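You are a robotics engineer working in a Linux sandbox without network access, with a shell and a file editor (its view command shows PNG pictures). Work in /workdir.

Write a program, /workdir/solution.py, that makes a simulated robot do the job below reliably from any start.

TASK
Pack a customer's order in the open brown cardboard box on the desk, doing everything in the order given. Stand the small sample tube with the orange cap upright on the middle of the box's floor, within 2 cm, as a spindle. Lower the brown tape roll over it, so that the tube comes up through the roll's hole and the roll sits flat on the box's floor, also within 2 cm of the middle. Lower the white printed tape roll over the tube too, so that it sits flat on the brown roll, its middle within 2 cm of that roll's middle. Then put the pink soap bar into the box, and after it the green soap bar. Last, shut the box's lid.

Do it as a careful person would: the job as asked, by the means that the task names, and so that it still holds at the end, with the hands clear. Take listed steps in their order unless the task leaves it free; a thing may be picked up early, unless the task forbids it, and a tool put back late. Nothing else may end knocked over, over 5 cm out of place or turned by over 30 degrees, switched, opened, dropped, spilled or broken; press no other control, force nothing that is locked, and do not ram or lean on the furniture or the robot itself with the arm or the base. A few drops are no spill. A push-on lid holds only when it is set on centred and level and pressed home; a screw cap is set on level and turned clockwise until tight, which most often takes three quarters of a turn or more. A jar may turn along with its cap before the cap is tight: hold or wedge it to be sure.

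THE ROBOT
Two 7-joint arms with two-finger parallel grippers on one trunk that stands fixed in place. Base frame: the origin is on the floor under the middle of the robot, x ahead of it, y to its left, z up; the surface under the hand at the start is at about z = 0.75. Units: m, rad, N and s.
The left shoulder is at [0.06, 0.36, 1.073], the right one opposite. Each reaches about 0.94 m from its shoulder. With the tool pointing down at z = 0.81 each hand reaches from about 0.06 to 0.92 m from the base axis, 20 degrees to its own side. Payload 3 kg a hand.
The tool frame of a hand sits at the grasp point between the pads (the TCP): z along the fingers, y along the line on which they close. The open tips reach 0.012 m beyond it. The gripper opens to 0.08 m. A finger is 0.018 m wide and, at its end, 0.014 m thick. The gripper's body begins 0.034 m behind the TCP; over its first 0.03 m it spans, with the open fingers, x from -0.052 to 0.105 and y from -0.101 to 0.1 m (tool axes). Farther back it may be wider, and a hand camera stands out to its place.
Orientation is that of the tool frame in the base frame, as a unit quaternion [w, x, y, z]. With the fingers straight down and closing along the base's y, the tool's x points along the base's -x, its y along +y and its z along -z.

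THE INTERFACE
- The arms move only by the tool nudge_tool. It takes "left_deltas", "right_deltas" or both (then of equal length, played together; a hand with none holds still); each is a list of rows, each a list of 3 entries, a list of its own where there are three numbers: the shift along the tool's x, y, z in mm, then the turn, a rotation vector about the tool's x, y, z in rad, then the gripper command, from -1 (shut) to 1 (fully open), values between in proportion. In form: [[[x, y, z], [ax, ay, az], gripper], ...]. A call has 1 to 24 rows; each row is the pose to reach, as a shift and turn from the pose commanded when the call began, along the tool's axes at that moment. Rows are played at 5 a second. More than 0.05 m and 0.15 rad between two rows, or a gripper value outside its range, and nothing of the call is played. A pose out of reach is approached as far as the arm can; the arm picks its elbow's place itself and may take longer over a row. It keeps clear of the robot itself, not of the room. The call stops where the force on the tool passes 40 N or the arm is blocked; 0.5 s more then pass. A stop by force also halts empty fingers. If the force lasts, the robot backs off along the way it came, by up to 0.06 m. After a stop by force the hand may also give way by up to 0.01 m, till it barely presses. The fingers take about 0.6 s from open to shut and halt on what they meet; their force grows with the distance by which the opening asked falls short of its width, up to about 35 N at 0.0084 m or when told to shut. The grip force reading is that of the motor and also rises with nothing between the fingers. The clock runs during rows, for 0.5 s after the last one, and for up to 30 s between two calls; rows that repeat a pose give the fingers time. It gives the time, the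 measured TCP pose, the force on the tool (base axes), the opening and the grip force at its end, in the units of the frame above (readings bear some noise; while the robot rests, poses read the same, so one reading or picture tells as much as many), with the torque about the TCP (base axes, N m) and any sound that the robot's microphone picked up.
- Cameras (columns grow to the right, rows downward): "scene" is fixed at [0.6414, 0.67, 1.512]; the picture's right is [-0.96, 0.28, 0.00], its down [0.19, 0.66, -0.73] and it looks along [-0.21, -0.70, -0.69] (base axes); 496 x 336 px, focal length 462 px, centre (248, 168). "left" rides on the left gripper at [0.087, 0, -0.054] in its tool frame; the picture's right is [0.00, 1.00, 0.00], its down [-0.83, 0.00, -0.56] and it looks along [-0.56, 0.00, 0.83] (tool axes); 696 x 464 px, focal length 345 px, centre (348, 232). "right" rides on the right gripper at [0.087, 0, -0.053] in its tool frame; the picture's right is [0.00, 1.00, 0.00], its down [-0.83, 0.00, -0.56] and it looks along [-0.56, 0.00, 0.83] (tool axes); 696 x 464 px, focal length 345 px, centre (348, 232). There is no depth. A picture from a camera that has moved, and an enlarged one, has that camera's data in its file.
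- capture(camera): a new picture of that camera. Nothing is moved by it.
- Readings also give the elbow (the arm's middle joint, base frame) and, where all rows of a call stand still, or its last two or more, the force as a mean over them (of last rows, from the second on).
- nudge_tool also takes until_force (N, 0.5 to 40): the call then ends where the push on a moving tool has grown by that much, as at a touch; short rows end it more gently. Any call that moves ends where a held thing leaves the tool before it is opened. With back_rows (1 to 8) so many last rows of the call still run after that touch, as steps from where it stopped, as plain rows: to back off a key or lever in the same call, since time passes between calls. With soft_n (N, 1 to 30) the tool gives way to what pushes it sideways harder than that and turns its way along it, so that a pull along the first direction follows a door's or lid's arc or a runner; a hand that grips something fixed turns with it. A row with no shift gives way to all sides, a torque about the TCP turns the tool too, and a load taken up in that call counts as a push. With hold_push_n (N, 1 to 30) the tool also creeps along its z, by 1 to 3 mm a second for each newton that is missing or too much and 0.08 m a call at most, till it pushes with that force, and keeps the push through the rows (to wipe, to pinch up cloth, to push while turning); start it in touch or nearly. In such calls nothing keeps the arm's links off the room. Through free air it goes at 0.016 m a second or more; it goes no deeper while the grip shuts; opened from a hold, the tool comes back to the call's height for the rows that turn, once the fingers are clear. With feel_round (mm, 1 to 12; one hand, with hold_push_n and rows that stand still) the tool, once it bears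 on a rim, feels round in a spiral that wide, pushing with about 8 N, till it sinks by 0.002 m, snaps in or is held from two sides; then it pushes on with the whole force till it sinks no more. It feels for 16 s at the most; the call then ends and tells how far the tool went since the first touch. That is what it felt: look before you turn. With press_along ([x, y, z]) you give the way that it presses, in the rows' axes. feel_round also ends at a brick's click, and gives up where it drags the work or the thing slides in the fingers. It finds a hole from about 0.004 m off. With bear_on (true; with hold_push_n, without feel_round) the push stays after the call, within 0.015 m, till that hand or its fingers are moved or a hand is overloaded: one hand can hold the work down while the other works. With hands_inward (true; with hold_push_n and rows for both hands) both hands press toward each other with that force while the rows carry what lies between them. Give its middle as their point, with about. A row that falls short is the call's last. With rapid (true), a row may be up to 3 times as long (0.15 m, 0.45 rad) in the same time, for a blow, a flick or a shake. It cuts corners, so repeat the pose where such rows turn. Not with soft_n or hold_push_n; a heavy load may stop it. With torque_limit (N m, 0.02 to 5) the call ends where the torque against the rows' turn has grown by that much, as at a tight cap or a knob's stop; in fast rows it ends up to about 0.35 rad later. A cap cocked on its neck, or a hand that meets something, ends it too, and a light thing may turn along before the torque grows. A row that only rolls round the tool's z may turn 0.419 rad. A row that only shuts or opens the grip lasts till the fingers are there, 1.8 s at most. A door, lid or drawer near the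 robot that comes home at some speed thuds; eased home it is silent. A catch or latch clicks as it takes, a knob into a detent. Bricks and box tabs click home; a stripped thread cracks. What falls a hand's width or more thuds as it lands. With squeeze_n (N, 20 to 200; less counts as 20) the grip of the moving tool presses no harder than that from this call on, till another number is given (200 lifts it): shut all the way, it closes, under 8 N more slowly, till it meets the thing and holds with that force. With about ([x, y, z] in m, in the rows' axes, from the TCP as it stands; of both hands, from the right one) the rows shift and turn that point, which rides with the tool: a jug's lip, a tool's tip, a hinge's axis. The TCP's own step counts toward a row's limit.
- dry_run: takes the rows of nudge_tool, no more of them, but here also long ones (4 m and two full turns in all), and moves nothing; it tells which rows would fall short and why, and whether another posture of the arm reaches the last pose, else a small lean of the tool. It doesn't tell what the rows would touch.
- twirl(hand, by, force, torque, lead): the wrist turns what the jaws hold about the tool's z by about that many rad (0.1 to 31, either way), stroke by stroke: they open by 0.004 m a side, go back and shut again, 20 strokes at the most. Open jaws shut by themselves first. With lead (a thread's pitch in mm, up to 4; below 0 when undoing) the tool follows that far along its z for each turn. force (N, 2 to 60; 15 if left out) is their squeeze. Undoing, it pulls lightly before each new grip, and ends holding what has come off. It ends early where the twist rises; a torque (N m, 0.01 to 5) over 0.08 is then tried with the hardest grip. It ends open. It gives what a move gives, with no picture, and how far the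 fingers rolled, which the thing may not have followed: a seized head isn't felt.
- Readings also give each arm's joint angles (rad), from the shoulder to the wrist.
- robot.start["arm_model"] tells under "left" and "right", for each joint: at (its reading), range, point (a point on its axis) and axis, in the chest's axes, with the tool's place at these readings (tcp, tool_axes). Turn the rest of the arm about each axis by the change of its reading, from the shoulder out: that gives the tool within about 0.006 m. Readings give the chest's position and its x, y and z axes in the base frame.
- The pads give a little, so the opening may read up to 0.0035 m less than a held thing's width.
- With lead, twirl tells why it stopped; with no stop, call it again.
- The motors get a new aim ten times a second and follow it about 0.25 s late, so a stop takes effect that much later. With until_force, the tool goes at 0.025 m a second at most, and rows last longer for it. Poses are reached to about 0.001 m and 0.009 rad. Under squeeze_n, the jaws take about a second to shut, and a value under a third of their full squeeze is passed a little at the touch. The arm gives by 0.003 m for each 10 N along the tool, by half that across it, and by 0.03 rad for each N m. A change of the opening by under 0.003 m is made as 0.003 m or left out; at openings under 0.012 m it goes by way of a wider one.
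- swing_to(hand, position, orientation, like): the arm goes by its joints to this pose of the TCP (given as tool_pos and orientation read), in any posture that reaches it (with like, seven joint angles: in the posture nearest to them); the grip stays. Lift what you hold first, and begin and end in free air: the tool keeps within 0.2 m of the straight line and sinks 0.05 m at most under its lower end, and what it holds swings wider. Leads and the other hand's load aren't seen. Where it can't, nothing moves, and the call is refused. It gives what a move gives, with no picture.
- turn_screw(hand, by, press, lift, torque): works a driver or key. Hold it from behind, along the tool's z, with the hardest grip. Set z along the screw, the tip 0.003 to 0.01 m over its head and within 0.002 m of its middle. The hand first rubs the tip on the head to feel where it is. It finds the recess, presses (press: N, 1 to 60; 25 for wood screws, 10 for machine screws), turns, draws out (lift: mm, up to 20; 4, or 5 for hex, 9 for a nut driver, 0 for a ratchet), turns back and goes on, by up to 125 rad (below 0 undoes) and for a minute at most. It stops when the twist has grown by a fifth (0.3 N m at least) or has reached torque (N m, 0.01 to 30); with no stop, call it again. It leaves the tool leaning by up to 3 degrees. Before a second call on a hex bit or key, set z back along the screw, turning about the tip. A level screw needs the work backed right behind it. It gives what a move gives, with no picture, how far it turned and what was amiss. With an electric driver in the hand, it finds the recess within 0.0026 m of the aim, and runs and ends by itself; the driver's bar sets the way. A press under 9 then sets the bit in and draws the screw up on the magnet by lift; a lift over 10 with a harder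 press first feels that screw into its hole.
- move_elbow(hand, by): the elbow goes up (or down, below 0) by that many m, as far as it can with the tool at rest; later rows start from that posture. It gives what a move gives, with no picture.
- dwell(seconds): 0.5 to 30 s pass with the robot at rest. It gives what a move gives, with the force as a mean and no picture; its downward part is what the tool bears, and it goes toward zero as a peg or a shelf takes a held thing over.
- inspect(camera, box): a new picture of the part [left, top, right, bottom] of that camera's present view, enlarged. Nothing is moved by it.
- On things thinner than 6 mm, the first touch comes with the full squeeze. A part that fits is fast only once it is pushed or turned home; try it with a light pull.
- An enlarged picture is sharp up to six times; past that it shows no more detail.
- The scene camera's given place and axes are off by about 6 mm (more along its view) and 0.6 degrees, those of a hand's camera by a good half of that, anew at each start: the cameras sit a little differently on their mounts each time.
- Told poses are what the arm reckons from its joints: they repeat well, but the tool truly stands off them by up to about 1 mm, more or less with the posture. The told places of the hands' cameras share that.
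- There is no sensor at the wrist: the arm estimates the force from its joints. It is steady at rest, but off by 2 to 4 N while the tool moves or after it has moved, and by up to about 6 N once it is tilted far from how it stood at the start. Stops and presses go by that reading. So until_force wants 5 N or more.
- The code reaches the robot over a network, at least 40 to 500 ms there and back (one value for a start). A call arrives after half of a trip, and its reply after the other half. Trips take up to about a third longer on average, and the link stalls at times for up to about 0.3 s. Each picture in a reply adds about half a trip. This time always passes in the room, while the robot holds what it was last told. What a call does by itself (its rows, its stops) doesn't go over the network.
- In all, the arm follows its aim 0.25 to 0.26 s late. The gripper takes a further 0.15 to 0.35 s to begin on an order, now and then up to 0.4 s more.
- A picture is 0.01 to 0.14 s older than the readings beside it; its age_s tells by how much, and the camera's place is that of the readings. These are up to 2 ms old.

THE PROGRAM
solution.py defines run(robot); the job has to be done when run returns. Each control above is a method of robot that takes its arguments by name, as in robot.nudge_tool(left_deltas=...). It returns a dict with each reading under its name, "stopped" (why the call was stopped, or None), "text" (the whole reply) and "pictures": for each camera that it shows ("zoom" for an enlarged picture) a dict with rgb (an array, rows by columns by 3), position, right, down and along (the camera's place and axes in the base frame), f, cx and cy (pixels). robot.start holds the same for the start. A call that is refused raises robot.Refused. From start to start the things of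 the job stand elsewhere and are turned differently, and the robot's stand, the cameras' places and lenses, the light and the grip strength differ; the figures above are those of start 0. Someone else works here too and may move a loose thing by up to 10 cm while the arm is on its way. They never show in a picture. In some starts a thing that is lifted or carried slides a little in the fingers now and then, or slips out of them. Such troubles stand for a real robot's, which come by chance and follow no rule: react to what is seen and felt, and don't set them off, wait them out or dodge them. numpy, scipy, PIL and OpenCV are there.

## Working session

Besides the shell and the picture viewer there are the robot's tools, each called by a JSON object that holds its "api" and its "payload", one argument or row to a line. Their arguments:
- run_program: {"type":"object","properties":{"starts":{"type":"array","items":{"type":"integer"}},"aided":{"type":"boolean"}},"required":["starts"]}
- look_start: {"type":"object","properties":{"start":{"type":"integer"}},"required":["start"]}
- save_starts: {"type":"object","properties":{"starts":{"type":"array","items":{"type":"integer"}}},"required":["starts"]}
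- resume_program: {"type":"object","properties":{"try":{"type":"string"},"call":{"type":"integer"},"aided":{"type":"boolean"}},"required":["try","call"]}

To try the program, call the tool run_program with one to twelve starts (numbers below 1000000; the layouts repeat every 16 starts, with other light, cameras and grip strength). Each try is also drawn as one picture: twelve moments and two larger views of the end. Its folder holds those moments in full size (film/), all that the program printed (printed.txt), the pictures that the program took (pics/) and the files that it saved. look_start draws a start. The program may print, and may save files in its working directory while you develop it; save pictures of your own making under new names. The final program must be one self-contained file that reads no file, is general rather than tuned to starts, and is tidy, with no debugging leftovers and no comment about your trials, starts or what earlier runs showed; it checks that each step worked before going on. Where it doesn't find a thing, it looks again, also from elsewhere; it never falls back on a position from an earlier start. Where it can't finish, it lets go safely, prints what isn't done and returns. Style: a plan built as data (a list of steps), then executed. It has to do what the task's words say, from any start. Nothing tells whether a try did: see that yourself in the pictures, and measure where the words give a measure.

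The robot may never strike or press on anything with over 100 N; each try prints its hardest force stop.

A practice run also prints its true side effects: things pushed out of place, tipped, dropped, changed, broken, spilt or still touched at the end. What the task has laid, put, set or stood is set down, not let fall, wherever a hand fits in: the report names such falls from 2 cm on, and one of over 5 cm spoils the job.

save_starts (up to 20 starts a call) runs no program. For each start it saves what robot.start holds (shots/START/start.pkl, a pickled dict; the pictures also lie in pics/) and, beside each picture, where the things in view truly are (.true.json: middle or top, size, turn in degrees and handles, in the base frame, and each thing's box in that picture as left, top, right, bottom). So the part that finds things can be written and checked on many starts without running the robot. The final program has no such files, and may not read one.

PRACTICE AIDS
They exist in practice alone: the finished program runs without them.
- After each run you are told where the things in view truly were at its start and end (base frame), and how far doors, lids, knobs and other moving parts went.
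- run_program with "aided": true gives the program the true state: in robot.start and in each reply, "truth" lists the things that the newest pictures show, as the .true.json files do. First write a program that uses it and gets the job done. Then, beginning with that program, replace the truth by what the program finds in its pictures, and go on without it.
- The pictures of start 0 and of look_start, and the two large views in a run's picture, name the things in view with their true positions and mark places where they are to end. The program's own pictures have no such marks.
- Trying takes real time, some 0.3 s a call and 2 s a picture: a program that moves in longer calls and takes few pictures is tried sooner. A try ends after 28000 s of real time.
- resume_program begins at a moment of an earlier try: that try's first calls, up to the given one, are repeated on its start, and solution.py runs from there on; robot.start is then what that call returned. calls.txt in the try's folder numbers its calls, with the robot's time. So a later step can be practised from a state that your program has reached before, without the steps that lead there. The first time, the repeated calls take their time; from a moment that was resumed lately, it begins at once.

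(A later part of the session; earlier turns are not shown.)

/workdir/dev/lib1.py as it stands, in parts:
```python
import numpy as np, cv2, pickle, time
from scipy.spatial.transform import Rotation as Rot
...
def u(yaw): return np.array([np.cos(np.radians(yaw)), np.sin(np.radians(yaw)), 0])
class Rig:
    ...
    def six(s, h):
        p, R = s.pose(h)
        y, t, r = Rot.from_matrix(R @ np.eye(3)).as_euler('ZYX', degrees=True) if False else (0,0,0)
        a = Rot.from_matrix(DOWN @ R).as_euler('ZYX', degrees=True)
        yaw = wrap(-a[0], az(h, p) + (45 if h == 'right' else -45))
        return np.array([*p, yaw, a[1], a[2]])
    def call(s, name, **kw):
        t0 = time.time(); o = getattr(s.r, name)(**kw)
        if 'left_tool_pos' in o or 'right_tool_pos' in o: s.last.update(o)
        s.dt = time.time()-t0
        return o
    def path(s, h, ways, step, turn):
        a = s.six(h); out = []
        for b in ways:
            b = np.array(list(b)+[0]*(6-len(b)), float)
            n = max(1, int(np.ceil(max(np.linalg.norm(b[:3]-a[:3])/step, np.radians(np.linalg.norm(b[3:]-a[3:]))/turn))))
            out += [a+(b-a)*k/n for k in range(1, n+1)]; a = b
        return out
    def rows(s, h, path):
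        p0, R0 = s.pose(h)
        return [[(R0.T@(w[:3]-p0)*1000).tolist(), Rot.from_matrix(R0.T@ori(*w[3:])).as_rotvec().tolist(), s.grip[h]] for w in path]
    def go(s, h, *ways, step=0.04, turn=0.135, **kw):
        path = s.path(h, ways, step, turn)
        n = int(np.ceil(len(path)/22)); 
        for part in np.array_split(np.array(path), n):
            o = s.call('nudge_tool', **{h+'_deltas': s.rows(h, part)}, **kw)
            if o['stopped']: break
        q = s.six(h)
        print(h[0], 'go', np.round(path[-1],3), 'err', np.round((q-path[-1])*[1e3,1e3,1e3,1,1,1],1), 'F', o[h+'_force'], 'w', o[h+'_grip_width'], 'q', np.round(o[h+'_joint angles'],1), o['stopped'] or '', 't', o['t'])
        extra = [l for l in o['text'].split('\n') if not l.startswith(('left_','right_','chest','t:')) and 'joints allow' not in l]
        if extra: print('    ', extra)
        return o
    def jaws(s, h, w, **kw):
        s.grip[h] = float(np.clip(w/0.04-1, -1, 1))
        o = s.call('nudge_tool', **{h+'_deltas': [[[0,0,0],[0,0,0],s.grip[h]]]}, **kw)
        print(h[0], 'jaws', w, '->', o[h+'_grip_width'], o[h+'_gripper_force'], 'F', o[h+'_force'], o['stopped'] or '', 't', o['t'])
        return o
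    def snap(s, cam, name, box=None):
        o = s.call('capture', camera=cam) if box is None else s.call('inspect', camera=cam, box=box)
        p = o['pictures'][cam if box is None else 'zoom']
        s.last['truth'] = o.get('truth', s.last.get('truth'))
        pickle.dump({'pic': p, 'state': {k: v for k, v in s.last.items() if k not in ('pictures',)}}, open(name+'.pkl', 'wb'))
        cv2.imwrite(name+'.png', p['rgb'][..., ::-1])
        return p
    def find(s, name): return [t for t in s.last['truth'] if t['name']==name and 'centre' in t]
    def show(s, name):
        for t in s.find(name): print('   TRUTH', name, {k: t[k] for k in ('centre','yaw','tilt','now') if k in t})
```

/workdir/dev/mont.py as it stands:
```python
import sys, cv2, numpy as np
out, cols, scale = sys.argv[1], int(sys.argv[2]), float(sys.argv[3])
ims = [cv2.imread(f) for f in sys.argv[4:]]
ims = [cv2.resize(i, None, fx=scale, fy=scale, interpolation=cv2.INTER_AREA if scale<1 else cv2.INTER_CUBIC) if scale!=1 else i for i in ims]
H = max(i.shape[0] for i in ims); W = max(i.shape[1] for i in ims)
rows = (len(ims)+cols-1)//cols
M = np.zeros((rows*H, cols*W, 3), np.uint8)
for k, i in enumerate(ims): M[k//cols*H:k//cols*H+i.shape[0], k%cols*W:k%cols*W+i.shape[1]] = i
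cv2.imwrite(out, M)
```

{"api": "run_program", "payload": {
  "starts": [0],
  "aided": true
}}

```text
start 0: the program ran to its end; ended at 148 s after 96 calls; force stops 1, the hardest at 52 N; side effects: none; picture: runs/004_start0/film.png
truly, at the start (base frame, m): emulsion sample tube middle [0.667, 0.027, 0.788], turned 167.0 degrees; toner box top [0.288, -0.098, 0.754], turned 92.0 degrees; brown tape roll middle [0.513, -0.053, 0.774], turned -69.0 degrees; printed tape roll middle [0.502, 0.195, 0.774], turned 122.0 degrees; unstamped soap bar middle [0.69, 0.119, 0.762], turned 119.0 degrees; toner box middle [0.288, -0.098, 0.806], turned 92.0 degrees; unstamped soap bar middle [0.71, -0.086, 0.762], turned 162.0 degrees; toner box lid middle [0.157, -0.102, 0.94], turned to 120.0 degrees (shut 0.0, open 130.0)
truly, at the end (base frame, m): emulsion sample tube middle [0.26, -0.108, 0.791], turned 164.0 degrees; brown tape roll middle [0.263, -0.109, 0.778], turned -70.0 degrees; printed tape roll middle [0.256, -0.109, 0.826], turned 97.0 degrees; unstamped soap bar middle [0.281, -0.021, 0.792], turned -65.0 degrees; toner box middle [0.26, -0.108, 0.806], turned 88.0 degrees; unstamped soap bar middle [0.588, -0.042, 0.788], turned 112.0 degrees; toner box lid middle [0.128, -0.104, 0.94], turned to 120.6 degrees (shut 0.0, open 130.0); certificate holder middle [0.318, 0.26, 0.752], turned 82.0 degrees; large white wrapping sheet middle [0.622, 0.455, 0.75], its own corners [[0.766, 0.07, 0.75], [0.837, 0.806, 0.75], [0.478, 0.84, 0.751], [0.407, 0.104, 0.75]], 100% lying open
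truly, parts that move: toner box lid turns from 0 (shut) to 130 (open) degrees: 120 at the start, 120 to 120.6 on the way, 120.6 at the end
TRUTH unstamped soap bar {'centre': [0.304, -0.01, 0.792], 'yaw': -86.0, 'tilt': 90}
   TRUTH unstamped soap bar {'centre': [0.587, -0.044, 0.788], 'yaw': -68.0, 'tilt': 90}
r jaws 0 -> 0.0516 35.1 F [-1.0, 1.6, -0.7]  t 135.0
r go [ 0.309 -0.195  0.97  92.     0.     0.   ] err [244.9 120.6   0.7  24.5   0.    0. ] F [0.2, 0.1, 0.2] w 0.0 q [ 0.6  0.2 -0.1  2.1  0.   0.9 -1.5] stopped in row 6 (right hand): the held thing left the tool; the commanded pose is now the measured one t 136.8
     ['heard: thud', 'stopped in row 6 (right hand): the held thing left the tool; the commanded pose is now the measured one']
r go [ 0.309 -0.195  0.845 92.     0.     0.   ] err [28.6 14.8 29.2  1.9 -0.3  1.8] F [1.8, -0.4, 3.2] w 0.0 q [ 0.6 -0.2  0.   3.  -0.   0.4 -1. ] stopped in row 13 (right hand): the force on the tool passed its limit at 52 N (the readings are from after the stop); the commanded pose is now the measured one t 140.2
     ['stops so far: 1, the hardest at 52 N', 'stopped in row 13 (right hand): the force on the tool passed its limit at 52 N (the readings are from after the stop); the commanded pose is now the measured one']
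r go [ 0.309 -0.195  0.825 92.     0.     0.   ] err [28.2 14.8 50.2  2.1 -0.3  1.6] F [0.9, 0.2, 0.7] w 0.0 q [ 0.6 -0.2  0.   3.  -0.   0.4 -1. ] stopped in row 1 (right hand): the force on the tool changed by as much as was asked; the commanded pose now lies on the row's line, as far along as the tool got t 141.1
     ['stops so far: 1, the hardest at 52 N', "stopped in row 1 (right hand): the force on the tool changed by as much as was asked; the commanded pose now lies on the row's line, as far along as the tool got"]
   TRUTH unstamped soap bar {'centre': [0.281, -0.021, 0.792], 'yaw': -91.0, 'tilt': 90}
   TRUTH unstamped soap bar {'centre': [0.588, -0.042, 0.788], 'yaw': 112.0, 'tilt': 90}
r jaws 0.06 -> 0.0601 0.0 F [0.2, 0.6, -1.5]  t 142.7
r go [ 0.309 -0.195  0.97  92.    -0.     0.   ] err [ 0.3 -0.5  0.6  0.2 -0.3  0. ] F [1.7, 0.6, -1.6] w 0.0601 q [ 0.6 -0.7 -0.   3.   0.   0.8 -1. ]  t 143.9
     ['stops so far: 1, the hardest at 52 N']
   TRUTH unstamped soap bar {'centre': [0.281, -0.021, 0.792], 'yaw': -65.0, 'tilt': 90}
   TRUTH unstamped soap bar {'centre': [0.588, -0.042, 0.788], 'yaw': 112.0, 'tilt': 90}
r go [ 0.45 -0.35  1.1   0.    0.    0.  ] err [-0.8  0.6  0.1 -0.  -0.3  0. ] F [-0.1, -0.5, -0.6] w 0.0601 q [ 0.  -0.5  0.   2.5  0.   1.1  0. ]  t 147.5
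     ['stops so far: 1, the hardest at 52 N']
```

```bash
cd /workdir; d=$(ls -d runs/* | tail -1); cut -c1-200 $d/printed.txt | sed 's/  */ /g' | grep -v "^[lr] go.*err \[[ -]*0\.[0-9] [ -]*0\.[0-9] [ -]*0\.[0-9] .*\] t " | head -90
```

```text
r jaws 0.06 -> 0.06 0.1 F [-0.2, -1.5, 0.0] t 3.6
r go [ 0.667 0.027 0.815 2. 15. 0. ] err [ 0. 0.7 -0.7 0.2 -0.4 -0.3] F [1.0, 1.4, 0.3] w 0.06 q [ 0.4 1. 0.2 1.1 -0.1 1.2 0.5] t 8.2
r jaws 0 -> 0.0281 21.3 F [0.9, 1.4, 0.8] t 10.7
r go [ 0.667 0.027 0.96 2. 15. 0. ] err [-0.1 0.1 1. -0.1 0.4 0.2] F [2.2, -0.5, -2.6] w 0.0281 q [ 0.4 0.9 0.2 1. -0. 1.5 0.5] t 12.1
r go [ 0.288 -0.098 0.83 2. 15. 0. ] err [-0.1 0.8 -1.7 -0.1 -0.2 -0.2] F [0.2, -0.3, 0.3] w 0.0281 q [0.4 0.1 0.4 2.8 0.3 0.5 0.5] t 15.8
r go [ 0.288 -0.098 0.815 2. 15. 0. ] err [ 1.1 0.9 3.5 -0.2 0.1 0.2] F [-1.3, -1.9, 7.0] w 0.0281 q [0.4 0.1 0.4 2.7 0.3 0.5 0.5] stopped in row 4 (right hand): the force on the tool c
 ["stopped in row 4 (right hand): the force on the tool changed by as much as was asked; the commanded pose now lies on the row's line, as far along as the tool got"]
r jaws 0.05 -> 0.05 0.0 F [-0.4, -0.3, -0.2] t 18.7
 TRUTH emulsion sample tube {'centre': [0.288, -0.098, 0.791], 'yaw': 167.0, 'tilt': 0}
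r jaws 0.02 -> 0.02 0.0 F [0.6, -1.3, -1.5] t 21.6
r go [ 0.513 -0.053 0.797 2. 15. 0. ] err [-0.5 0. 0.3 0.2 0.1 -0.2] F [-1.0, -2.1, 0.0] w 0.02 q [ 0.3 0.6 0.2 2. -0. 0.8 0.5] t 25.1
r jaws 0.06 -> 0.0436 0.1 F [0.5, 0.0, 0.2] t 30.8
r go [ 0.288 -0.098 0.93 2. 15. 0. ] err [-0.9 1.1 -0.7 -0. -0.3 -0.1] F [1.4, -1.2, -2.2] w 0.0436 q [ 0.4 -0.3 0.4 2.7 0.4 0.9 0.5] t 33.4
 TRUTH brown tape roll {'centre': [0.288, -0.097, 0.907], 'yaw': -68.0, 'tilt': 0}
r go [ 0.288 -0.098 0.797 2. 15. 0. ] err [-0.4 0.4 4. -0.1 0.1 0.2] F [0.6, -0.9, 0.2] w 0.0437 q [0.4 0.2 0.4 2.7 0.3 0.5 0.5] stopped in row 4 (right hand): the force on the tool ch
 ["stopped in row 4 (right hand): the force on the tool changed by as much as was asked; the commanded pose now lies on the row's line, as far along as the tool got"]
r jaws 0.037 -> 0.0367 0.0 F [0.0, -1.7, 0.1] t 39.8
r go [ 0.288 -0.098 0.95 2. 15. 0. ] err [ 1.1 -0.2 0.4 -0. -0.2 -0.1] F [-0.1, 0.1, -1.3] w 0.0369 q [ 0.4 -0.3 0.4 2.7 0.4 1. 0.5] t 41.2
 TRUTH emulsion sample tube {'centre': [0.288, -0.098, 0.791], 'yaw': 167.0, 'tilt': 0}
 TRUTH brown tape roll {'centre': [0.289, -0.099, 0.778], 'yaw': -67.0, 'tilt': 0}
l jaws 0.02 -> 0.0204 0.1 F [0.1, 0.4, -0.2] t 45.2
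l jaws 0.06 -> 0.0454 0.0 F [4.1, 0.7, 2.9] t 54.6
l go [ 0.288 -0.098 0.93 2. 15. 0. ] err [-2.1 -0.1 -0.3 0.1 -0.1 -0.3] F [2.8, -0.2, 0.1] w 0.0455 q [0.6 0.2 0.4 2.2 0.2 0.9 1. ] t 58.0
l go [ 0.288 -0.098 0.845 2. 15. 0. ] err [ 0.8 -0.2 3.3 -0.1 -0. 0.2] F [3.0, 0.2, 1.0] w 0.0456 q [0.6 0.4 0.4 2.3 0.1 0.7 1. ] stopped in row 4 (left hand): the force on the tool chan
 ["stopped in row 4 (left hand): the force on the tool changed by as much as was asked; the commanded pose now lies on the row's line, as far along as the tool got"]
l jaws 0.035 -> 0.0356 0.0 F [2.6, 0.1, 1.6] t 62.3
 TRUTH emulsion sample tube {'centre': [0.288, -0.098, 0.791], 'yaw': 167.0, 'tilt': 0}
 TRUTH printed tape roll {'centre': [0.292, -0.097, 0.826], 'yaw': 109.0, 'tilt': 0}
l jaws 0.08 -> 0.0798 0.1 F [2.0, 0.4, 1.2] t 65.5
l jaws 0 -> 0.052 35.4 F [0.7, 0.9, 1.5] t 72.8
l jaws 0.07 -> 0.07 0.0 F [1.0, -0.9, 1.8] t 77.1
l jaws 0 -> 0.052 35.1 F [2.5, -1.6, -2.4] t 81.0
 TRUTH unstamped soap bar {'centre': [0.559, 0.244, 0.804], 'yaw': 130.0, 'tilt': 90}
 TRUTH unstamped soap bar {'centre': [0.71, -0.086, 0.762], 'yaw': 162.0, 'tilt': 0}
l go [ 0.56 0.25 0.808 -102.407 -48. 0. ] err [-0.6 -0.9 6.6 -0.3 0.2 0.1] F [-0.1, 2.9, 2.3] w 0.052 q [-0.7 0.6 0.7 2.2 0.6 0.8 -2.3] stopped in row 6 (left hand): the for
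 ["stopped in row 6 (left hand): the force on the tool changed by as much as was asked; the commanded pose now lies on the row's line, as far along as the tool got"]
l jaws 0.07 -> 0.07 0.1 F [-0.2, 2.9, 2.2] t 87.6
 TRUTH unstamped soap bar {'centre': [0.558, 0.244, 0.788], 'yaw': 78.0, 'tilt': 90}
 TRUTH unstamped soap bar {'centre': [0.71, -0.086, 0.762], 'yaw': 162.0, 'tilt': 0}
l jaws 0 -> 0.0516 34.9 F [0.7, 1.0, 0.1] t 91.5
l go [ 3.03e-01 1.00e-03 9.70e-01 -8.80e+01 0.00e+00 0.00e+00] err [ 0.5 -0.6 -1.1 -0.1 -0. -0.2] F [2.5, 0.3, -1.6] w 0.0515 q [ 0.3 -0.2 0.7 2.6 0.2 0.8 -0.7] t 95.0
l go [ 3.03e-01 1.00e-03 8.25e-01 -8.80e+01 0.00e+00 0.00e+00] err [ 0.5 0.2 6.8 0.1 -0.1 0.1] F [1.9, 1.1, 1.8] w 0.0515 q [ 0.3 0.2 0.6 2.6 -0.3 0.4 -0.3] stopped in row 6 (left hand): t
 ["stopped in row 6 (left hand): the force on the tool changed by as much as was asked; the commanded pose now lies on the row's line, as far along as the tool got"]
 TRUTH unstamped soap bar {'centre': [0.304, -0.011, 0.792], 'yaw': 92.0, 'tilt': 88}
 TRUTH unstamped soap bar {'centre': [0.71, -0.086, 0.762], 'yaw': 162.0, 'tilt': 0}
l jaws 0.06 -> 0.0605 0.1 F [1.5, 1.2, 1.9] t 100.4
 TRUTH unstamped soap bar {'centre': [0.304, -0.01, 0.792], 'yaw': -86.0, 'tilt': 90}
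 TRUTH unstamped soap bar {'centre': [0.71, -0.086, 0.762], 'yaw': 162.0, 'tilt': 0}
l go [ 0.45 0.35 1.1 -0. 0. 0. ] err [ 1.6 0. 1.8 -0.1 -0.2 0.1] F [1.1, -0.2, -0.6] w 0.0605 q [-0.3 -0.5 0.3 2.5 0.2 1.2 -0.1] t 105.0
r jaws 0.08 -> 0.0795 0.1 F [-0.3, -0.5, -1.6] t 106.2
r go [ 6.85e-01 -7.80e-02 8.40e-01 1.62e+02 0.00e+00 0.00e+00] err [ 1.8 -0.8 -0.1 -0.2 0.2 0.1] F [-0.8, -0.6, -0.2] w 0.0795 q [ 0.3 0.7 0.1 1.6 -0.1 0.8 -2.3] t 112.6
r jaws 0 -> 0.0521 35.5 F [-0.6, 0.2, -0.3] t 115.9
r go [ 5.90000e-01 -5.00000e-02 7.75000e-01 1.20324e+02 0.00000e+00
 0.00000e+00] err [ 0.1 -0.7 1.8 0.2 -0.1 -0.1] F [0.2, 0.0, -1.4] w 0.0521 q [ 0.5 0.7 0. 1.9 -0. 0.5 -1.6] t 118.2
r go [ 5.90000e-01 -5.00000e-02 7.66000e-01 1.20324e+02 0.00000e+00
 0.00000e+00] err [ 0.2 0.5 -0.1 0.3 -0.1 -0.1] F [-1.1, 0.7, 1.4] w 0.0521 q [ 0.5 0.7 0. 1.9 -0. 0.5 -1.6] t 119.2
r jaws 0.07 -> 0.0701 0.1 F [-0.5, -0.6, 0.0] t 120.2
r go [ 5.90000e-01 -5.00000e-02 7.68000e-01 1.20324e+02 4.20000e+01
 0.00000e+00] err [-0.3 -0.2 0.7 -0. 0. 0.2] F [-1.6, 3.1, -1.0] w 0.0701 q [ 1.1 0.9 -0.5 1.8 -0.5 0.8 -1. ] t 122.0
r jaws 0 -> 0.0521 34.3 F [-1.6, 2.6, -1.1] t 124.1
r go [ 5.90000e-01 -5.00000e-02 8.30000e-01 1.20324e+02 -4.80000e+01
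 0.00000e+00] err [ 0.8 -0.2 0.1 0.1 0.3 0.2] F [-1.1, -0.6, -0.2] w 0.0521 q [ 0. 0.7 0.3 1.8 0.7 1. -2.3] t 127.7
 TRUTH unstamped soap bar {'centre': [0.304, -0.01, 0.792], 'yaw': -86.0, 'tilt': 90}
 TRUTH unstamped soap bar {'centre': [0.588, -0.045, 0.802], 'yaw': -169.0, 'tilt': 90}
r go [ 5.90000e-01 -5.00000e-02 8.08000e-01 1.20324e+02 -4.80000e+01
 0.00000e+00] err [ 0.4 0.3 8.3 -0.4 -0.1 -0.4] F [-2.0, -0.9, 1.6] w 0.052 q [ 0. 0.7 0.3 1.8 0.7 1. -2.3] stopped in row 6 (right hand): the force on the tool changed by as much as was ask
 ["stopped in row 6 (right hand): the force on the tool changed by as much as was asked; the commanded pose now lies on the row's line, as far along as the tool got"]
r jaws 0.07 -> 0.07 0.1 F [-1.3, -1.8, 0.0] t 130.8
r go [ 5.93000e-01 -5.50000e-02 8.25000e-01 1.20324e+02 0.00000e+00
 0.00000e+00] err [ 1. -0.7 -0.4 0.1 -0.3 0.5] F [-0.7, 1.0, -1.3] w 0.07 q [ 0.6 0.6 -0.1 2. 0.1 0.6 -1.6] t 132.9
 TRUTH unstamped soap bar {'centre': [0.304, -0.01, 0.792], 'yaw': -86.0, 'tilt': 90}
 TRUTH unstamped soap bar {'centre': [0.587, -0.044, 0.788], 'yaw': -68.0, 'tilt': 90}
r jaws 0 -> 0.0516 35.1 F [-1.0, 1.6, -0.7] t 135.0
r go [ 0.309 -0.195 0.97 92. 0. 0. ] err [244.9 120.6 0.7 24.5 0. 0. ] F [0.2, 0.1, 0.2] w 0.0 q [ 0.6 0.2 -0.1 2.1 0. 0.9 -1.5] stopped in row 6 (right hand): the held thing 
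 ['heard: thud', 'stopped in row 6 (right hand): the held thing left the tool; the commanded pose is now the measured one']
r go [ 0.309 -0.195 0.845 92. 0. 0. ] err [28.6 14.8 29.2 1.9 -0.3 1.8] F [1.8, -0.4, 3.2] w 0.0 q [ 0.6 -0.2 0. 3. -0. 0.4 -1. ] stopped in row 13 (right hand): the force on the to
 ['stops so far: 1, the hardest at 52 N', 'stopped in row 13 (right hand): the force on the tool passed its limit at 52 N (the readings are from after the stop); the commanded pose is now the meas
r go [ 0.309 -0.195 0.825 92. 0. 0. ] err [28.2 14.8 50.2 2.1 -0.3 1.6] F [0.9, 0.2, 0.7] w 0.0 q [ 0.6 -0.2 0. 3. -0. 0.4 -1. ] stopped in row 1 (right hand): the force on the tool
 ['stops so far: 1, the hardest at 52 N', "stopped in row 1 (right hand): the force on the tool changed by as much as was asked; the commanded pose now lies on the row's line, as far along as the 
 TRUTH unstamped soap bar {'centre': [0.281, -0.021, 0.792], 'yaw': -91.0, 'tilt': 90}
 TRUTH unstamped soap bar {'centre': [0.588, -0.042, 0.788], 'yaw': 112.0, 'tilt': 90}
r jaws 0.06 -> 0.0601 0.0 F [0.2, 0.6, -1.5] t 142.7
 ['stops so far: 1, the hardest at 52 N']
 TRUTH unstamped soap bar {'centre': [0.281, -0.021, 0.792], 'yaw': -65.0, 'tilt': 90}
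 TRUTH unstamped soap bar {'centre': [0.588, -0.042, 0.788], 'yaw': 112.0, 'tilt': 90}
 ['stops so far: 1, the hardest at 52 N']
```

```bash
cd /workdir/runs/004_start0; ls film; python3 ../../dev/mont.py ../../pics/m.png 4 0.55 a_tube_above.png a_tube_held.png a_tube_box.png a_tube_done.png a_roll_above.png a_roll_mid.png a_roll_down.png a_roll_done.png a_white_above.png a_white_box.png a_white_done.png a_soap_left_above.png a_soap_left_45.png a_soap_left_stand.png a_soap_left_box.png a_soap_left_done.png; grep -n "nudge" calls.txt | tail -12 | tr '\n' ';'
```

```text
00_0s.png
01_12s.png
02_24s.png
03_44s.png
04_55s.png
05_65s.png
06_77s.png
07_90s.png
08_99s.png
09_119s.png
10_135s.png
11_148s.png
80:80 124.1 s nudge_tool;81:81 127.7 s nudge_tool;83:83 129.6 s nudge_tool;84:84 130.8 s nudge_tool;85:85 132.9 s nudge_tool;87:87 135.0 s nudge_tool;88:88 136.8 s nudge_tool;90:90 140.2 s nudge_tool;91:91 141.1 s nudge_tool;93:93 142.7 s nudge_tool;94:94 143.9 s nudge_tool;96:96 147.5 s nudge_tool;
```

View /workdir/pics/m.png

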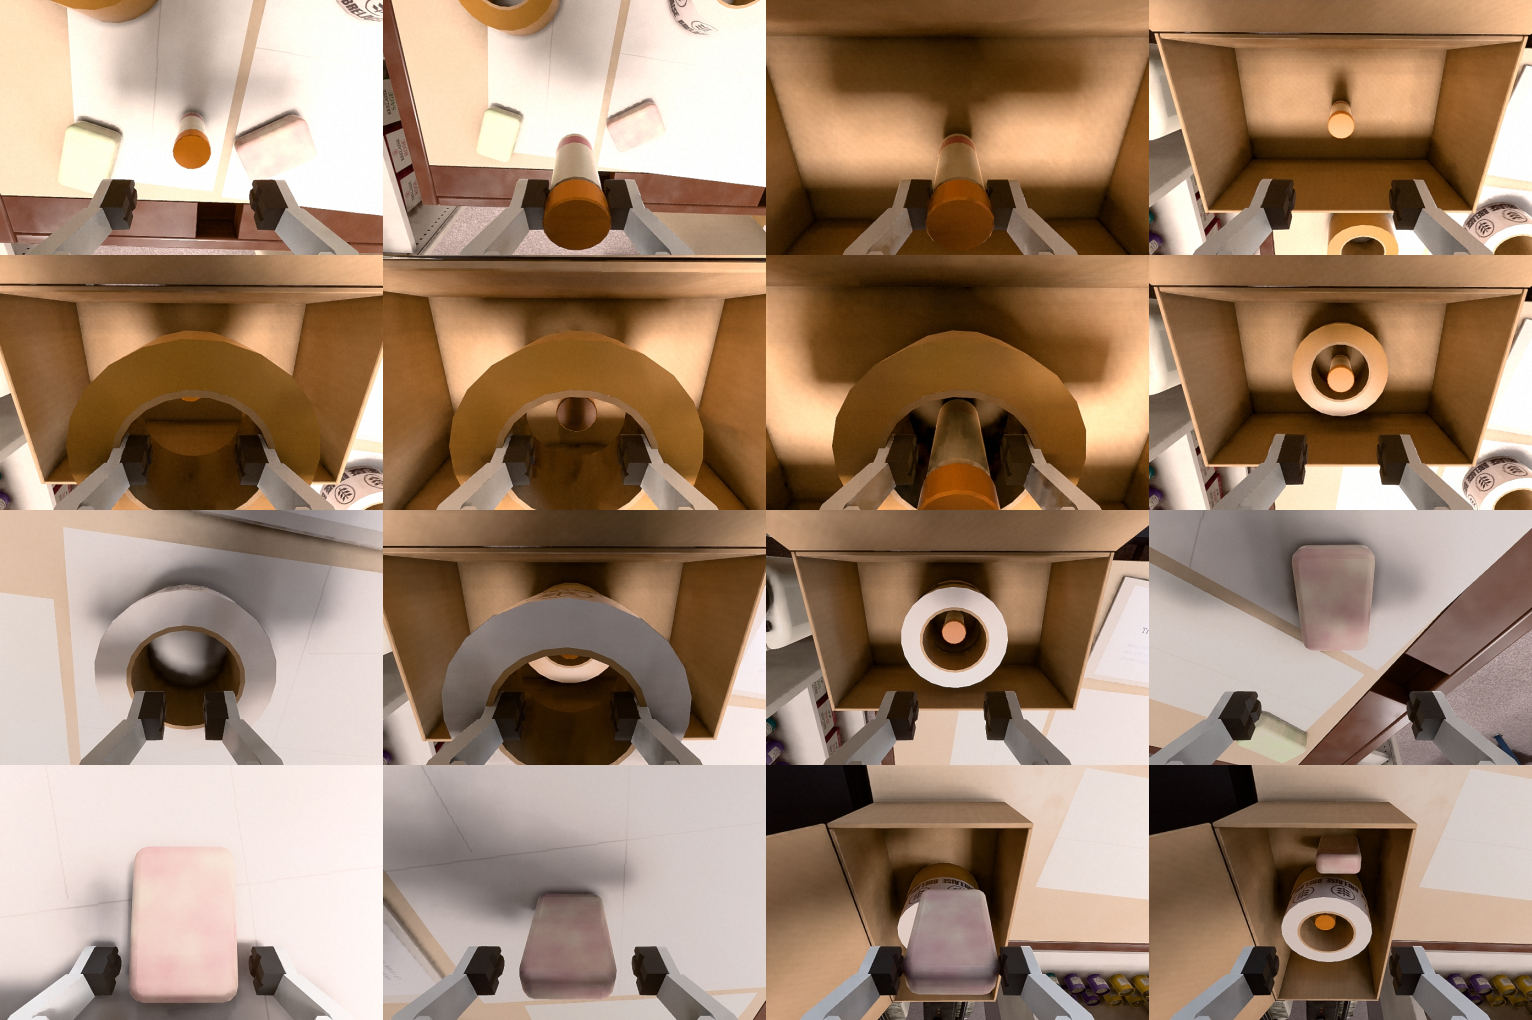

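View /workdir/runs/004_start0/film.png

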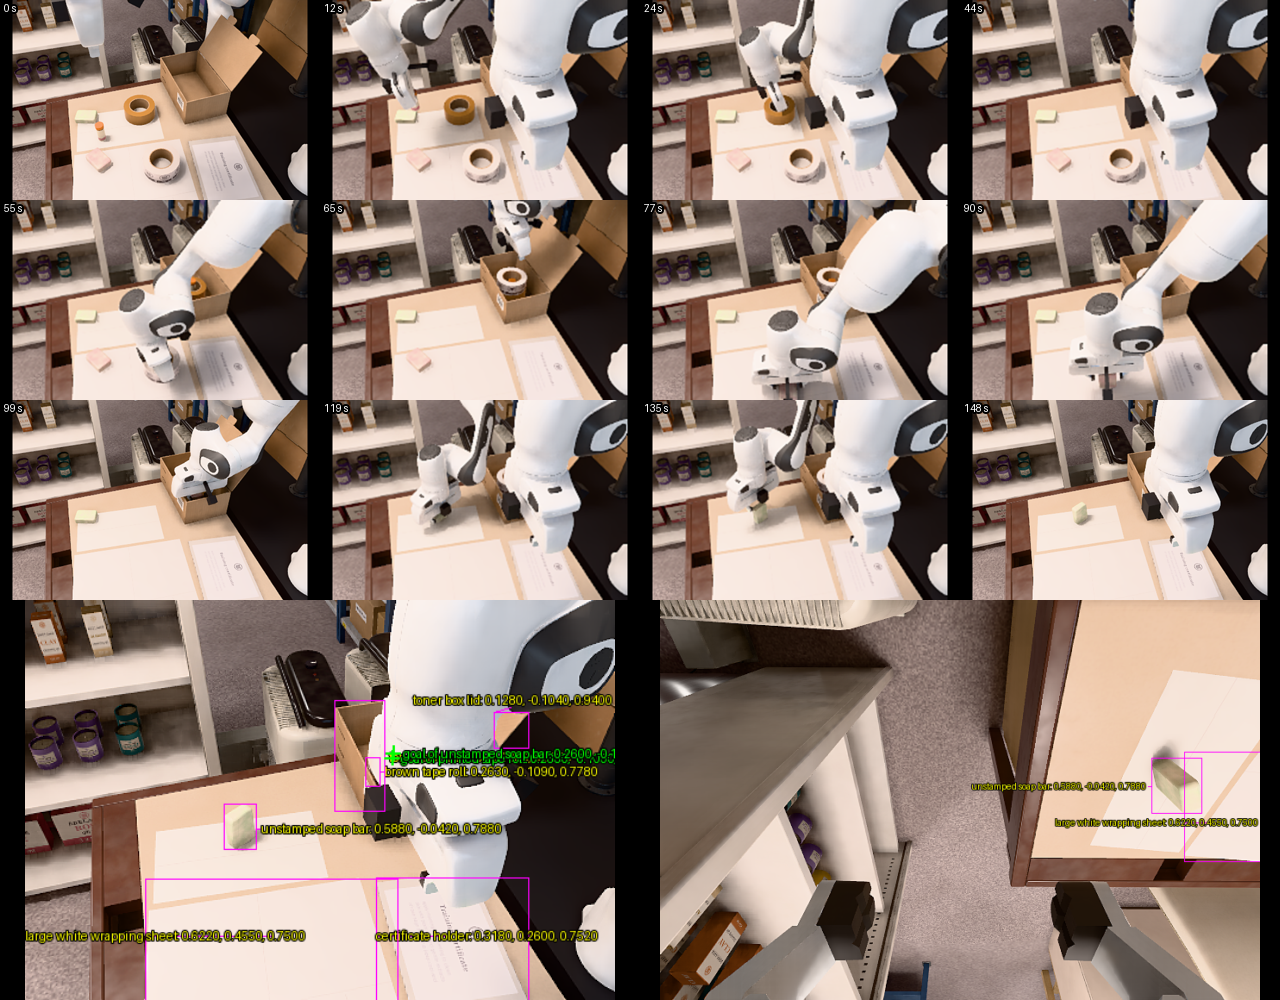

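```bash
cd /workdir; sed -i 's/^import numpy as np, cv2, pickle, time/import numpy as np, cv2, pickle, time\nnp.set_printoptions(suppress=True, linewidth=200)/' dev/lib1.py
sed -i "s/(o\['stopped'\] or '')/X/; s/o\['stopped'\] or ''/(o['stopped'] or '')[:70]/g; s/and 'joints allow' not in l/and 'joints allow' not in l and not l.startswith(('stopped','stops so'))/" dev/lib1.py
cat > dev/t2.py <<'EOF'
def run(robot):
    g = Rig(robot); h = 'right'; side = -1
    g.snap('right', 'b0')
    B = np.array([0.288, -0.098, 0.806]); by = 2
    w = g.six(h); sy = w[3]
    g.go(h, [*w[:2], 0.820, sy, 0])
    g.jaws(h, 0)
    P = B + u(by+90)*0.098*side + u(by)*0.018
    o = g.go(h, [*w[:2], 0.86, sy, 0], step=0.02); g.snap(h, 'b1'); g.show('unstamped soap bar')
    o = g.go(h, [*w[:2], 0.96, sy, 0], [*P[:2], 0.96, by-90*side, 0]); g.snap(h, 'b2'); g.show('unstamped soap bar')
    if not o['stopped']:
        g.go(h, [*P[:2], 0.845, by-90*side, 0], step=0.025, until_force=10)
        g.go(h, [*P[:2], 0.82, by-90*side, 0], step=0.004, until_force=5); g.snap('scene', 'b3'); g.show('unstamped soap bar')
        g.jaws(h, 0.06)
        g.go(h, [*P[:2], 0.97, by-90*side, 0]); g.snap(h, 'b4'); g.show('unstamped soap bar'); g.show('toner box')
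    g.go(h, [0.45, -0.40, 1.1, 0, 0])
    h = 'left'
    g.jaws(h, 0)
    H = B - u(by)*0.085; H[2] = 0.863
    def arc(a, r, back, y):
        a = np.radians(a); d = u(by)*np.cos(a)+np.array([0,0,np.sin(a)]); n = -u(by)*np.sin(a)+np.array([0,0,np.cos(a)])
        return H + d*r + n*back + u(by+90)*y
    p = arc(120, 0.165, 0.025, 0.03)
    g.go(h, [0.35, 0.2, 1.12, -90, 0])
    print(g.call('dry_run', left_deltas=g.rows(h, g.path(h, [[*p[:2], 1.10, -178, 0], [*p, -178, 0]], 0.1, 0.5)))['text'])
    print(g.call('dry_run', left_deltas=g.rows(h, g.path(h, [[*p[:2], 1.10, 2, 0], [*p, 2, 0]], 0.1, 0.5)))['text'])
    g.go(h, [*p[:2], 1.10, -178, 0]); g.snap(h, 'b5'); g.snap('scene', 'b6')
    o = g.go(h, [*p, -178, 0], until_force=6); g.show('toner box lid')
    if o['stopped']: return
    for a in (105, 90, 75, 60, 40):
        g.go(h, [*arc(a, 0.16, 0.014, 0.03), -178, 0], until_force=15); g.snap('right', f'c{a}'); g.show('toner box lid'); g.show('toner box')
    g.go(h, [*arc(50, 0.19, 0.04, 0.03), -178, 0]); g.snap('scene', 'b7'); g.show('toner box lid')
EOF
cat dev/lib1.py dev/t2.py > solution.py
```

```text
(no output)
```

{"api": "resume_program", "payload": {
  "try": "004_start0",
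  "call": 85,
  "aided": true
}}

```text
start 0: the program ran to its end; ended at 157 s after 16 calls; force stops 0; side effects: none; picture: runs/005_start0/film.png
truly, at the start (base frame, m): emulsion sample tube middle [0.667, 0.027, 0.788], turned 167.0 degrees; toner box top [0.288, -0.098, 0.754], turned 92.0 degrees; brown tape roll middle [0.513, -0.053, 0.774], turned -69.0 degrees; printed tape roll middle [0.502, 0.195, 0.774], turned 122.0 degrees; unstamped soap bar middle [0.69, 0.119, 0.762], turned 119.0 degrees; toner box middle [0.288, -0.098, 0.806], turned 92.0 degrees; unstamped soap bar middle [0.71, -0.086, 0.762], turned 162.0 degrees; toner box lid middle [0.157, -0.102, 0.94], turned to 120.0 degrees (shut 0.0, open 130.0)
truly, at the end (base frame, m): emulsion sample tube middle [0.288, -0.098, 0.791], turned 167.0 degrees; brown tape roll middle [0.289, -0.099, 0.778], turned -68.0 degrees; printed tape roll middle [0.292, -0.097, 0.826], turned 109.0 degrees; unstamped soap bar middle [0.304, -0.01, 0.792], turned -79.0 degrees; toner box middle [0.288, -0.098, 0.806], turned 92.0 degrees; unstamped soap bar middle [0.506, -0.099, 0.776], turned -135.0 degrees; toner box lid middle [0.156, -0.102, 0.94], turned to 120.5 degrees (shut 0.0, open 130.0)
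truly, parts that move: toner box lid turns from 0 (shut) to 130 (open) degrees: 120 at the start, 120 to 120.5 on the way, 120.5 at the end
r go [  0.594  -0.056   0.82  120.412   0.      0.   ] err [-0.4  0.5 -0.3 -0.   0.3 -0.2] F [-0.1, 2.5, 0.7] w 0.07 q [ 0.6  0.6 -0.1  2.   0.1  0.6 -1.6]  t 133.9
r jaws 0 -> 0.052 35.0 F [-0.2, 2.4, 0.1]  t 135.8
r go [  0.594  -0.056   0.86  120.412   0.      0.   ] err [ 0.4  0.5  1.   0.1 -0.1 -0.1] F [0.2, -0.6, -3.0] w 0.052 q [ 0.6  0.5 -0.1  2.   0.1  0.7 -1.6]  t 137.1
   TRUTH unstamped soap bar {'centre': [0.304, -0.01, 0.792], 'yaw': -86.0, 'tilt': 90}
   TRUTH unstamped soap bar {'centre': [0.588, -0.045, 0.829], 'yaw': -97.0, 'tilt': 90}
r go [ 0.309 -0.195  0.96  92.     0.     0.   ] err [254.5 124.3  -0.4  25.3   0.1   0.1] F [-0.2, 1.8, -1.0] w 0.0 q [ 0.6  0.2 -0.1  2.1  0.   0.8 -1.5] stopped in row 4 (right hand): the held thing left the tool; the comma t 138.9
     ['heard: thud']
   TRUTH unstamped soap bar {'centre': [0.304, -0.01, 0.792], 'yaw': -86.0, 'tilt': 90}
   TRUTH unstamped soap bar {'centre': [0.506, -0.099, 0.776], 'yaw': -135.0, 'tilt': 90}
r go [ 0.45 -0.4   1.1   0.    0.    0.  ] err [-0.3 -0.3 -0.1  0.1 -0.2  0. ] F [-0.7, 0.4, -0.8] w 0.0 q [ 0.1 -0.5 -0.2  2.5 -0.1  1.2  0. ]  t 142.9
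l jaws 0 -> 0.0 27.4 F [-1.0, -1.2, 1.0]  t 144.6
l go [  0.35   0.2    1.12 -90.    -0.     0.  ] err [ 0.   0.3 -0.4  0.2 -0.2  0. ] F [2.1, 1.6, -0.6] w 0.0 q [ 0.2 -0.7  0.2  2.6  0.2  1.3 -1.2]  t 147.6
every row is in reach
every row is in reach
l go [   0.098   -0.075    1.1   -178.       0.      -0.   ] err [-0.3 -0.4 -0.4 -0.1  0.2  0.2] F [1.2, 1.5, 0.9] w 0.0 q [ 0.8 -0.4  0.6  2.4  0.3  1.2 -1.8]  t 150.8
l go [   0.098   -0.075    0.993 -178.       0.       0.   ] err [-0.5 -0.3  2.1  0.1  0.1 -0. ] F [0.3, -0.9, 0.7] w 0.0 q [ 0.8 -0.3  0.7  2.5  0.2  0.9 -1.8] stopped in row 3 (left hand): the force on the tool changed by as much t 156.4
   TRUTH toner box lid {'centre': [0.156, -0.102, 0.94], 'now': 120.5}
```

```bash
cd /workdir; d=$(ls -d runs/* | tail -1); cut -c1-330 $d/printed.txt | sed 's/  */ /g' | head -60
```

```text
r go [ 0.594 -0.056 0.82 120.412 0. 0. ] err [-0.4 0.5 -0.3 -0. 0.3 -0.2] F [-0.1, 2.5, 0.7] w 0.07 q [ 0.6 0.6 -0.1 2. 0.1 0.6 -1.6] t 133.9
r jaws 0 -> 0.052 35.0 F [-0.2, 2.4, 0.1] t 135.8
r go [ 0.594 -0.056 0.86 120.412 0. 0. ] err [ 0.4 0.5 1. 0.1 -0.1 -0.1] F [0.2, -0.6, -3.0] w 0.052 q [ 0.6 0.5 -0.1 2. 0.1 0.7 -1.6] t 137.1
 TRUTH unstamped soap bar {'centre': [0.304, -0.01, 0.792], 'yaw': -86.0, 'tilt': 90}
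 TRUTH unstamped soap bar {'centre': [0.588, -0.045, 0.829], 'yaw': -97.0, 'tilt': 90}
r go [ 0.309 -0.195 0.96 92. 0. 0. ] err [254.5 124.3 -0.4 25.3 0.1 0.1] F [-0.2, 1.8, -1.0] w 0.0 q [ 0.6 0.2 -0.1 2.1 0. 0.8 -1.5] stopped in row 4 (right hand): the held thing left the tool; the comma t 138.9
 ['heard: thud']
 TRUTH unstamped soap bar {'centre': [0.304, -0.01, 0.792], 'yaw': -86.0, 'tilt': 90}
 TRUTH unstamped soap bar {'centre': [0.506, -0.099, 0.776], 'yaw': -135.0, 'tilt': 90}
r go [ 0.45 -0.4 1.1 0. 0. 0. ] err [-0.3 -0.3 -0.1 0.1 -0.2 0. ] F [-0.7, 0.4, -0.8] w 0.0 q [ 0.1 -0.5 -0.2 2.5 -0.1 1.2 0. ] t 142.9
l jaws 0 -> 0.0 27.4 F [-1.0, -1.2, 1.0] t 144.6
l go [ 0.35 0.2 1.12 -90. -0. 0. ] err [ 0. 0.3 -0.4 0.2 -0.2 0. ] F [2.1, 1.6, -0.6] w 0.0 q [ 0.2 -0.7 0.2 2.6 0.2 1.3 -1.2] t 147.6
every row is in reach
every row is in reach
l go [ 0.098 -0.075 1.1 -178. 0. -0. ] err [-0.3 -0.4 -0.4 -0.1 0.2 0.2] F [1.2, 1.5, 0.9] w 0.0 q [ 0.8 -0.4 0.6 2.4 0.3 1.2 -1.8] t 150.8
l go [ 0.098 -0.075 0.993 -178. 0. 0. ] err [-0.5 -0.3 2.1 0.1 0.1 -0. ] F [0.3, -0.9, 0.7] w 0.0 q [ 0.8 -0.3 0.7 2.5 0.2 0.9 -1.8] stopped in row 3 (left hand): the force on the tool changed by as much t 156.4
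 TRUTH toner box lid {'centre': [0.156, -0.102, 0.94], 'now': 120.5}
```

```bash
cd /workdir; cat > dev/t2.py <<'EOF'
def run(robot):
    g = Rig(robot)
    box = g.find('toner box')[0]; B = np.array(box['centre']); by = box['yaw']-90
    g.go('right', [0.45, -0.42, 1.0, -60, 0], [0.35, -0.46, 0.97, 60, -40])
    h = 'left'
    g.jaws(h, 0)
    H = B - u(by)*0.085; H[2] = 0.863
    def arc(a, r, back, y):
        a = np.radians(a); d = u(by)*np.cos(a)+np.array([0,0,np.sin(a)]); n = -u(by)*np.sin(a)+np.array([0,0,np.cos(a)])
        return H + d*r + n*back + u(by+90)*y
    g.go(h, [0.33, -0.05, 1.1, 0, 0]); g.snap(h, 'b4')
    p = arc(120, 0.178, 0.022, 0.0)
    g.go(h, [0.35, 0.1, 1.12, -90, 0])
    g.go(h, [*p[:2], 1.10, -178, 0]); g.snap(h, 'b5'); g.snap('right', 'b6')
    o = g.go(h, [*p, -178, 0], until_force=6); g.show('toner box lid')
    if o['stopped']: return
    for a, r in ((110, 0.172), (100, 0.17), (90, 0.168), (80, 0.165), (60, 0.16), (40, 0.155)):
        g.go(h, [*arc(a, r, 0.013, 0.0), -178, 0], step=0.015); g.snap('right', f'c{a}'); g.show('toner box lid'); g.show('toner box')
    g.go(h, [*arc(50, 0.17, 0.04, 0.0), -178, 0]); g.snap('scene', 'b7'); g.show('toner box lid')
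    for a, r in ((25, 0.155), (12, 0.155), (5, 0.155)):
        g.go(h, [*arc(a, r, 0.016, 0.0), -178, 0], step=0.015); g.snap('right', f'c{a}'); g.show('toner box lid'); g.show('toner box')
    g.go(h, [*arc(0, 0.155, 0.005, 0.0), -178, 0], step=0.004, until_force=12); g.snap('right', 'c0'); g.show('toner box lid')
    g.go(h, [*arc(0, 0.155, 0.1, 0.0), -178, 0]); g.call('dwell', seconds=2); g.snap('right', 'cend'); g.snap('left', 'b8'); g.show('toner box lid'); g.show('toner box')
EOF
cat dev/lib1.py dev/t2.py > solution.py
```

```text
(no output)
```

{"api": "run_program", "payload": {
  "starts": [1],
  "aided": true
}}

```text
start 1: the program ran to its end; ended at 41 s after 36 calls; force stops 0; side effects: none; picture: runs/006_start1/film.png
truly, at the start (base frame, m): emulsion sample tube middle [0.486, 0.077, 0.788], turned -59.0 degrees; toner box top [0.288, -0.098, 0.754], turned 92.0 degrees; brown tape roll middle [0.527, -0.077, 0.774], turned 46.0 degrees; printed tape roll middle [0.523, 0.227, 0.774], turned -76.0 degrees; unstamped soap bar middle [0.675, 0.102, 0.762], turned -151.0 degrees; toner box middle [0.288, -0.098, 0.806], turned 92.0 degrees; unstamped soap bar middle [0.679, -0.086, 0.762], turned -2.0 degrees; toner box lid middle [0.157, -0.102, 0.94], turned to 120.0 degrees (shut 0.0, open 130.0)
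truly, at the end (base frame, m): emulsion sample tube middle [0.486, 0.077, 0.788], turned -59.0 degrees; brown tape roll middle [0.527, -0.077, 0.774], turned 46.0 degrees; printed tape roll middle [0.523, 0.227, 0.774], turned -76.0 degrees; unstamped soap bar middle [0.675, 0.102, 0.762], turned -151.0 degrees; toner box middle [0.289, -0.098, 0.806], turned 92.0 degrees; unstamped soap bar middle [0.679, -0.086, 0.762], turned -2.0 degrees; toner box lid middle [0.294, -0.098, 0.865], turned to -0.0 degrees (shut 0.0, open 130.0); wrapping paper offcut middle [0.6, -0.012, 0.75], its own corners [[0.741, -0.111, 0.75], [0.757, 0.059, 0.75], [0.459, 0.087, 0.75], [0.443, -0.082, 0.75]], 100% lying open; certificate holder middle [0.318, 0.26, 0.752], turned 82.0 degrees
truly, parts that move: toner box lid turns from 0 (shut) to 130 (open) degrees: 120 at the start, -0 to 120 on the way, -0 at the end
806], 'yaw': 92.0, 'tilt': 0}
l go [   0.272   -0.099    1.008 -178.       0.       0.   ] err [-0.9 -0.5  0.8  0.1 -0.1 -0.2] F [0.6, 0.1, 0.3] w 0.0 q [ 1.  -0.1  0.2  2.3  0.   0.9 -2. ]  t 27.5
   TRUTH toner box lid {'centre': [0.249, -0.099, 0.941], 'now': 58.7}
   TRUTH toner box {'centre': [0.289, -0.098, 0.806], 'yaw': 92.0, 'tilt': 0}
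l go [   0.313   -0.097    0.973 -178.       0.       0.   ] err [ 0.6 -0.4 -0.4 -0.4  0.1  0.2] F [-1.1, 1.3, 2.0] w 0.0 q [ 0.9  0.1  0.2  2.3 -0.   0.8 -2. ]  t 29.1
   TRUTH toner box lid {'centre': [0.273, -0.098, 0.92], 'now': 37.7}
   TRUTH toner box {'centre': [0.289, -0.098, 0.806], 'yaw': 92.0, 'tilt': 0}
l go [   0.282   -0.098    1.019 -178.       0.       0.   ] err [0.2 0.8 0.1 0.1 0.2 0.2] F [-0.9, 1.0, -0.5] w 0.0 q [ 0.9 -0.1  0.2  2.3  0.   0.9 -2. ]  t 30.2
   TRUTH toner box lid {'centre': [0.273, -0.098, 0.92], 'now': 37.7}
l go [   0.337   -0.096    0.943 -178.       0.       0.   ] err [-0.4 -0.8  0.2  0.1 -0.1 -0.2] F [-0.4, 1.5, 0.7] w 0.0 q [ 0.9  0.1  0.1  2.3 -0.   0.7 -2.1]  t 32.3
   TRUTH toner box lid {'centre': [0.285, -0.098, 0.901], 'now': 23.8}
   TRUTH toner box {'centre': [0.289, -0.098, 0.806], 'yaw': 92.0, 'tilt': 0}
l go [   0.351   -0.096    0.911 -178.       0.       0.   ] err [-0.   0.3 -0.6  0.1 -0.1 -0.2] F [0.2, 0.7, 1.0] w 0.0 q [ 0.9  0.2  0.1  2.3 -0.   0.7 -2.1]  t 33.7
   TRUTH toner box lid {'centre': [0.291, -0.097, 0.882], 'now': 11.1}
   TRUTH toner box {'centre': [0.289, -0.098, 0.806], 'yaw': 92.0, 'tilt': 0}
l go [   0.356   -0.096    0.892 -178.       0.       0.   ] err [ 0.  -0.2 -0.2  0.1  0.1  0.2] F [-0.6, 1.1, 1.7] w 0.0 q [ 0.9  0.3  0.1  2.2 -0.1  0.6 -2.1]  t 34.8
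   TRUTH toner box lid {'centre': [0.293, -0.097, 0.872], 'now': 4.6}
   TRUTH toner box {'centre': [0.289, -0.098, 0.806], 'yaw': 92.0, 'tilt': 0}
l go [   0.358   -0.096    0.868 -178.       0.       0.   ] err [-0.4 -0.6 11.3 -0.1  0.1  0.2] F [-0.1, 2.9, 2.1] w 0.0 q [ 0.9  0.3  0.1  2.2 -0.   0.6 -2.1] stopped in row 7 (left hand): the force on the tool changed by as much t 36.9
     ['heard: thud']
   TRUTH toner box lid {'centre': [0.294, -0.098, 0.865], 'now': -0.0}
l go [   0.358   -0.096    0.963 -178.       0.       0.   ] err [-0.3  1.2 -0.3  0.1 -0.1 -0.2] F [-0.2, 2.3, -1.4] w 0.0 q [ 0.9  0.1  0.1  2.2 -0.   0.8 -2.1]  t 38.2
   TRUTH toner box lid {'centre': [0.294, -0.098, 0.865], 'now': -0.0}
   TRUTH toner box {'centre': [0.289, -0.098, 0.806], 'yaw': 92.0, 'tilt': 0}
```

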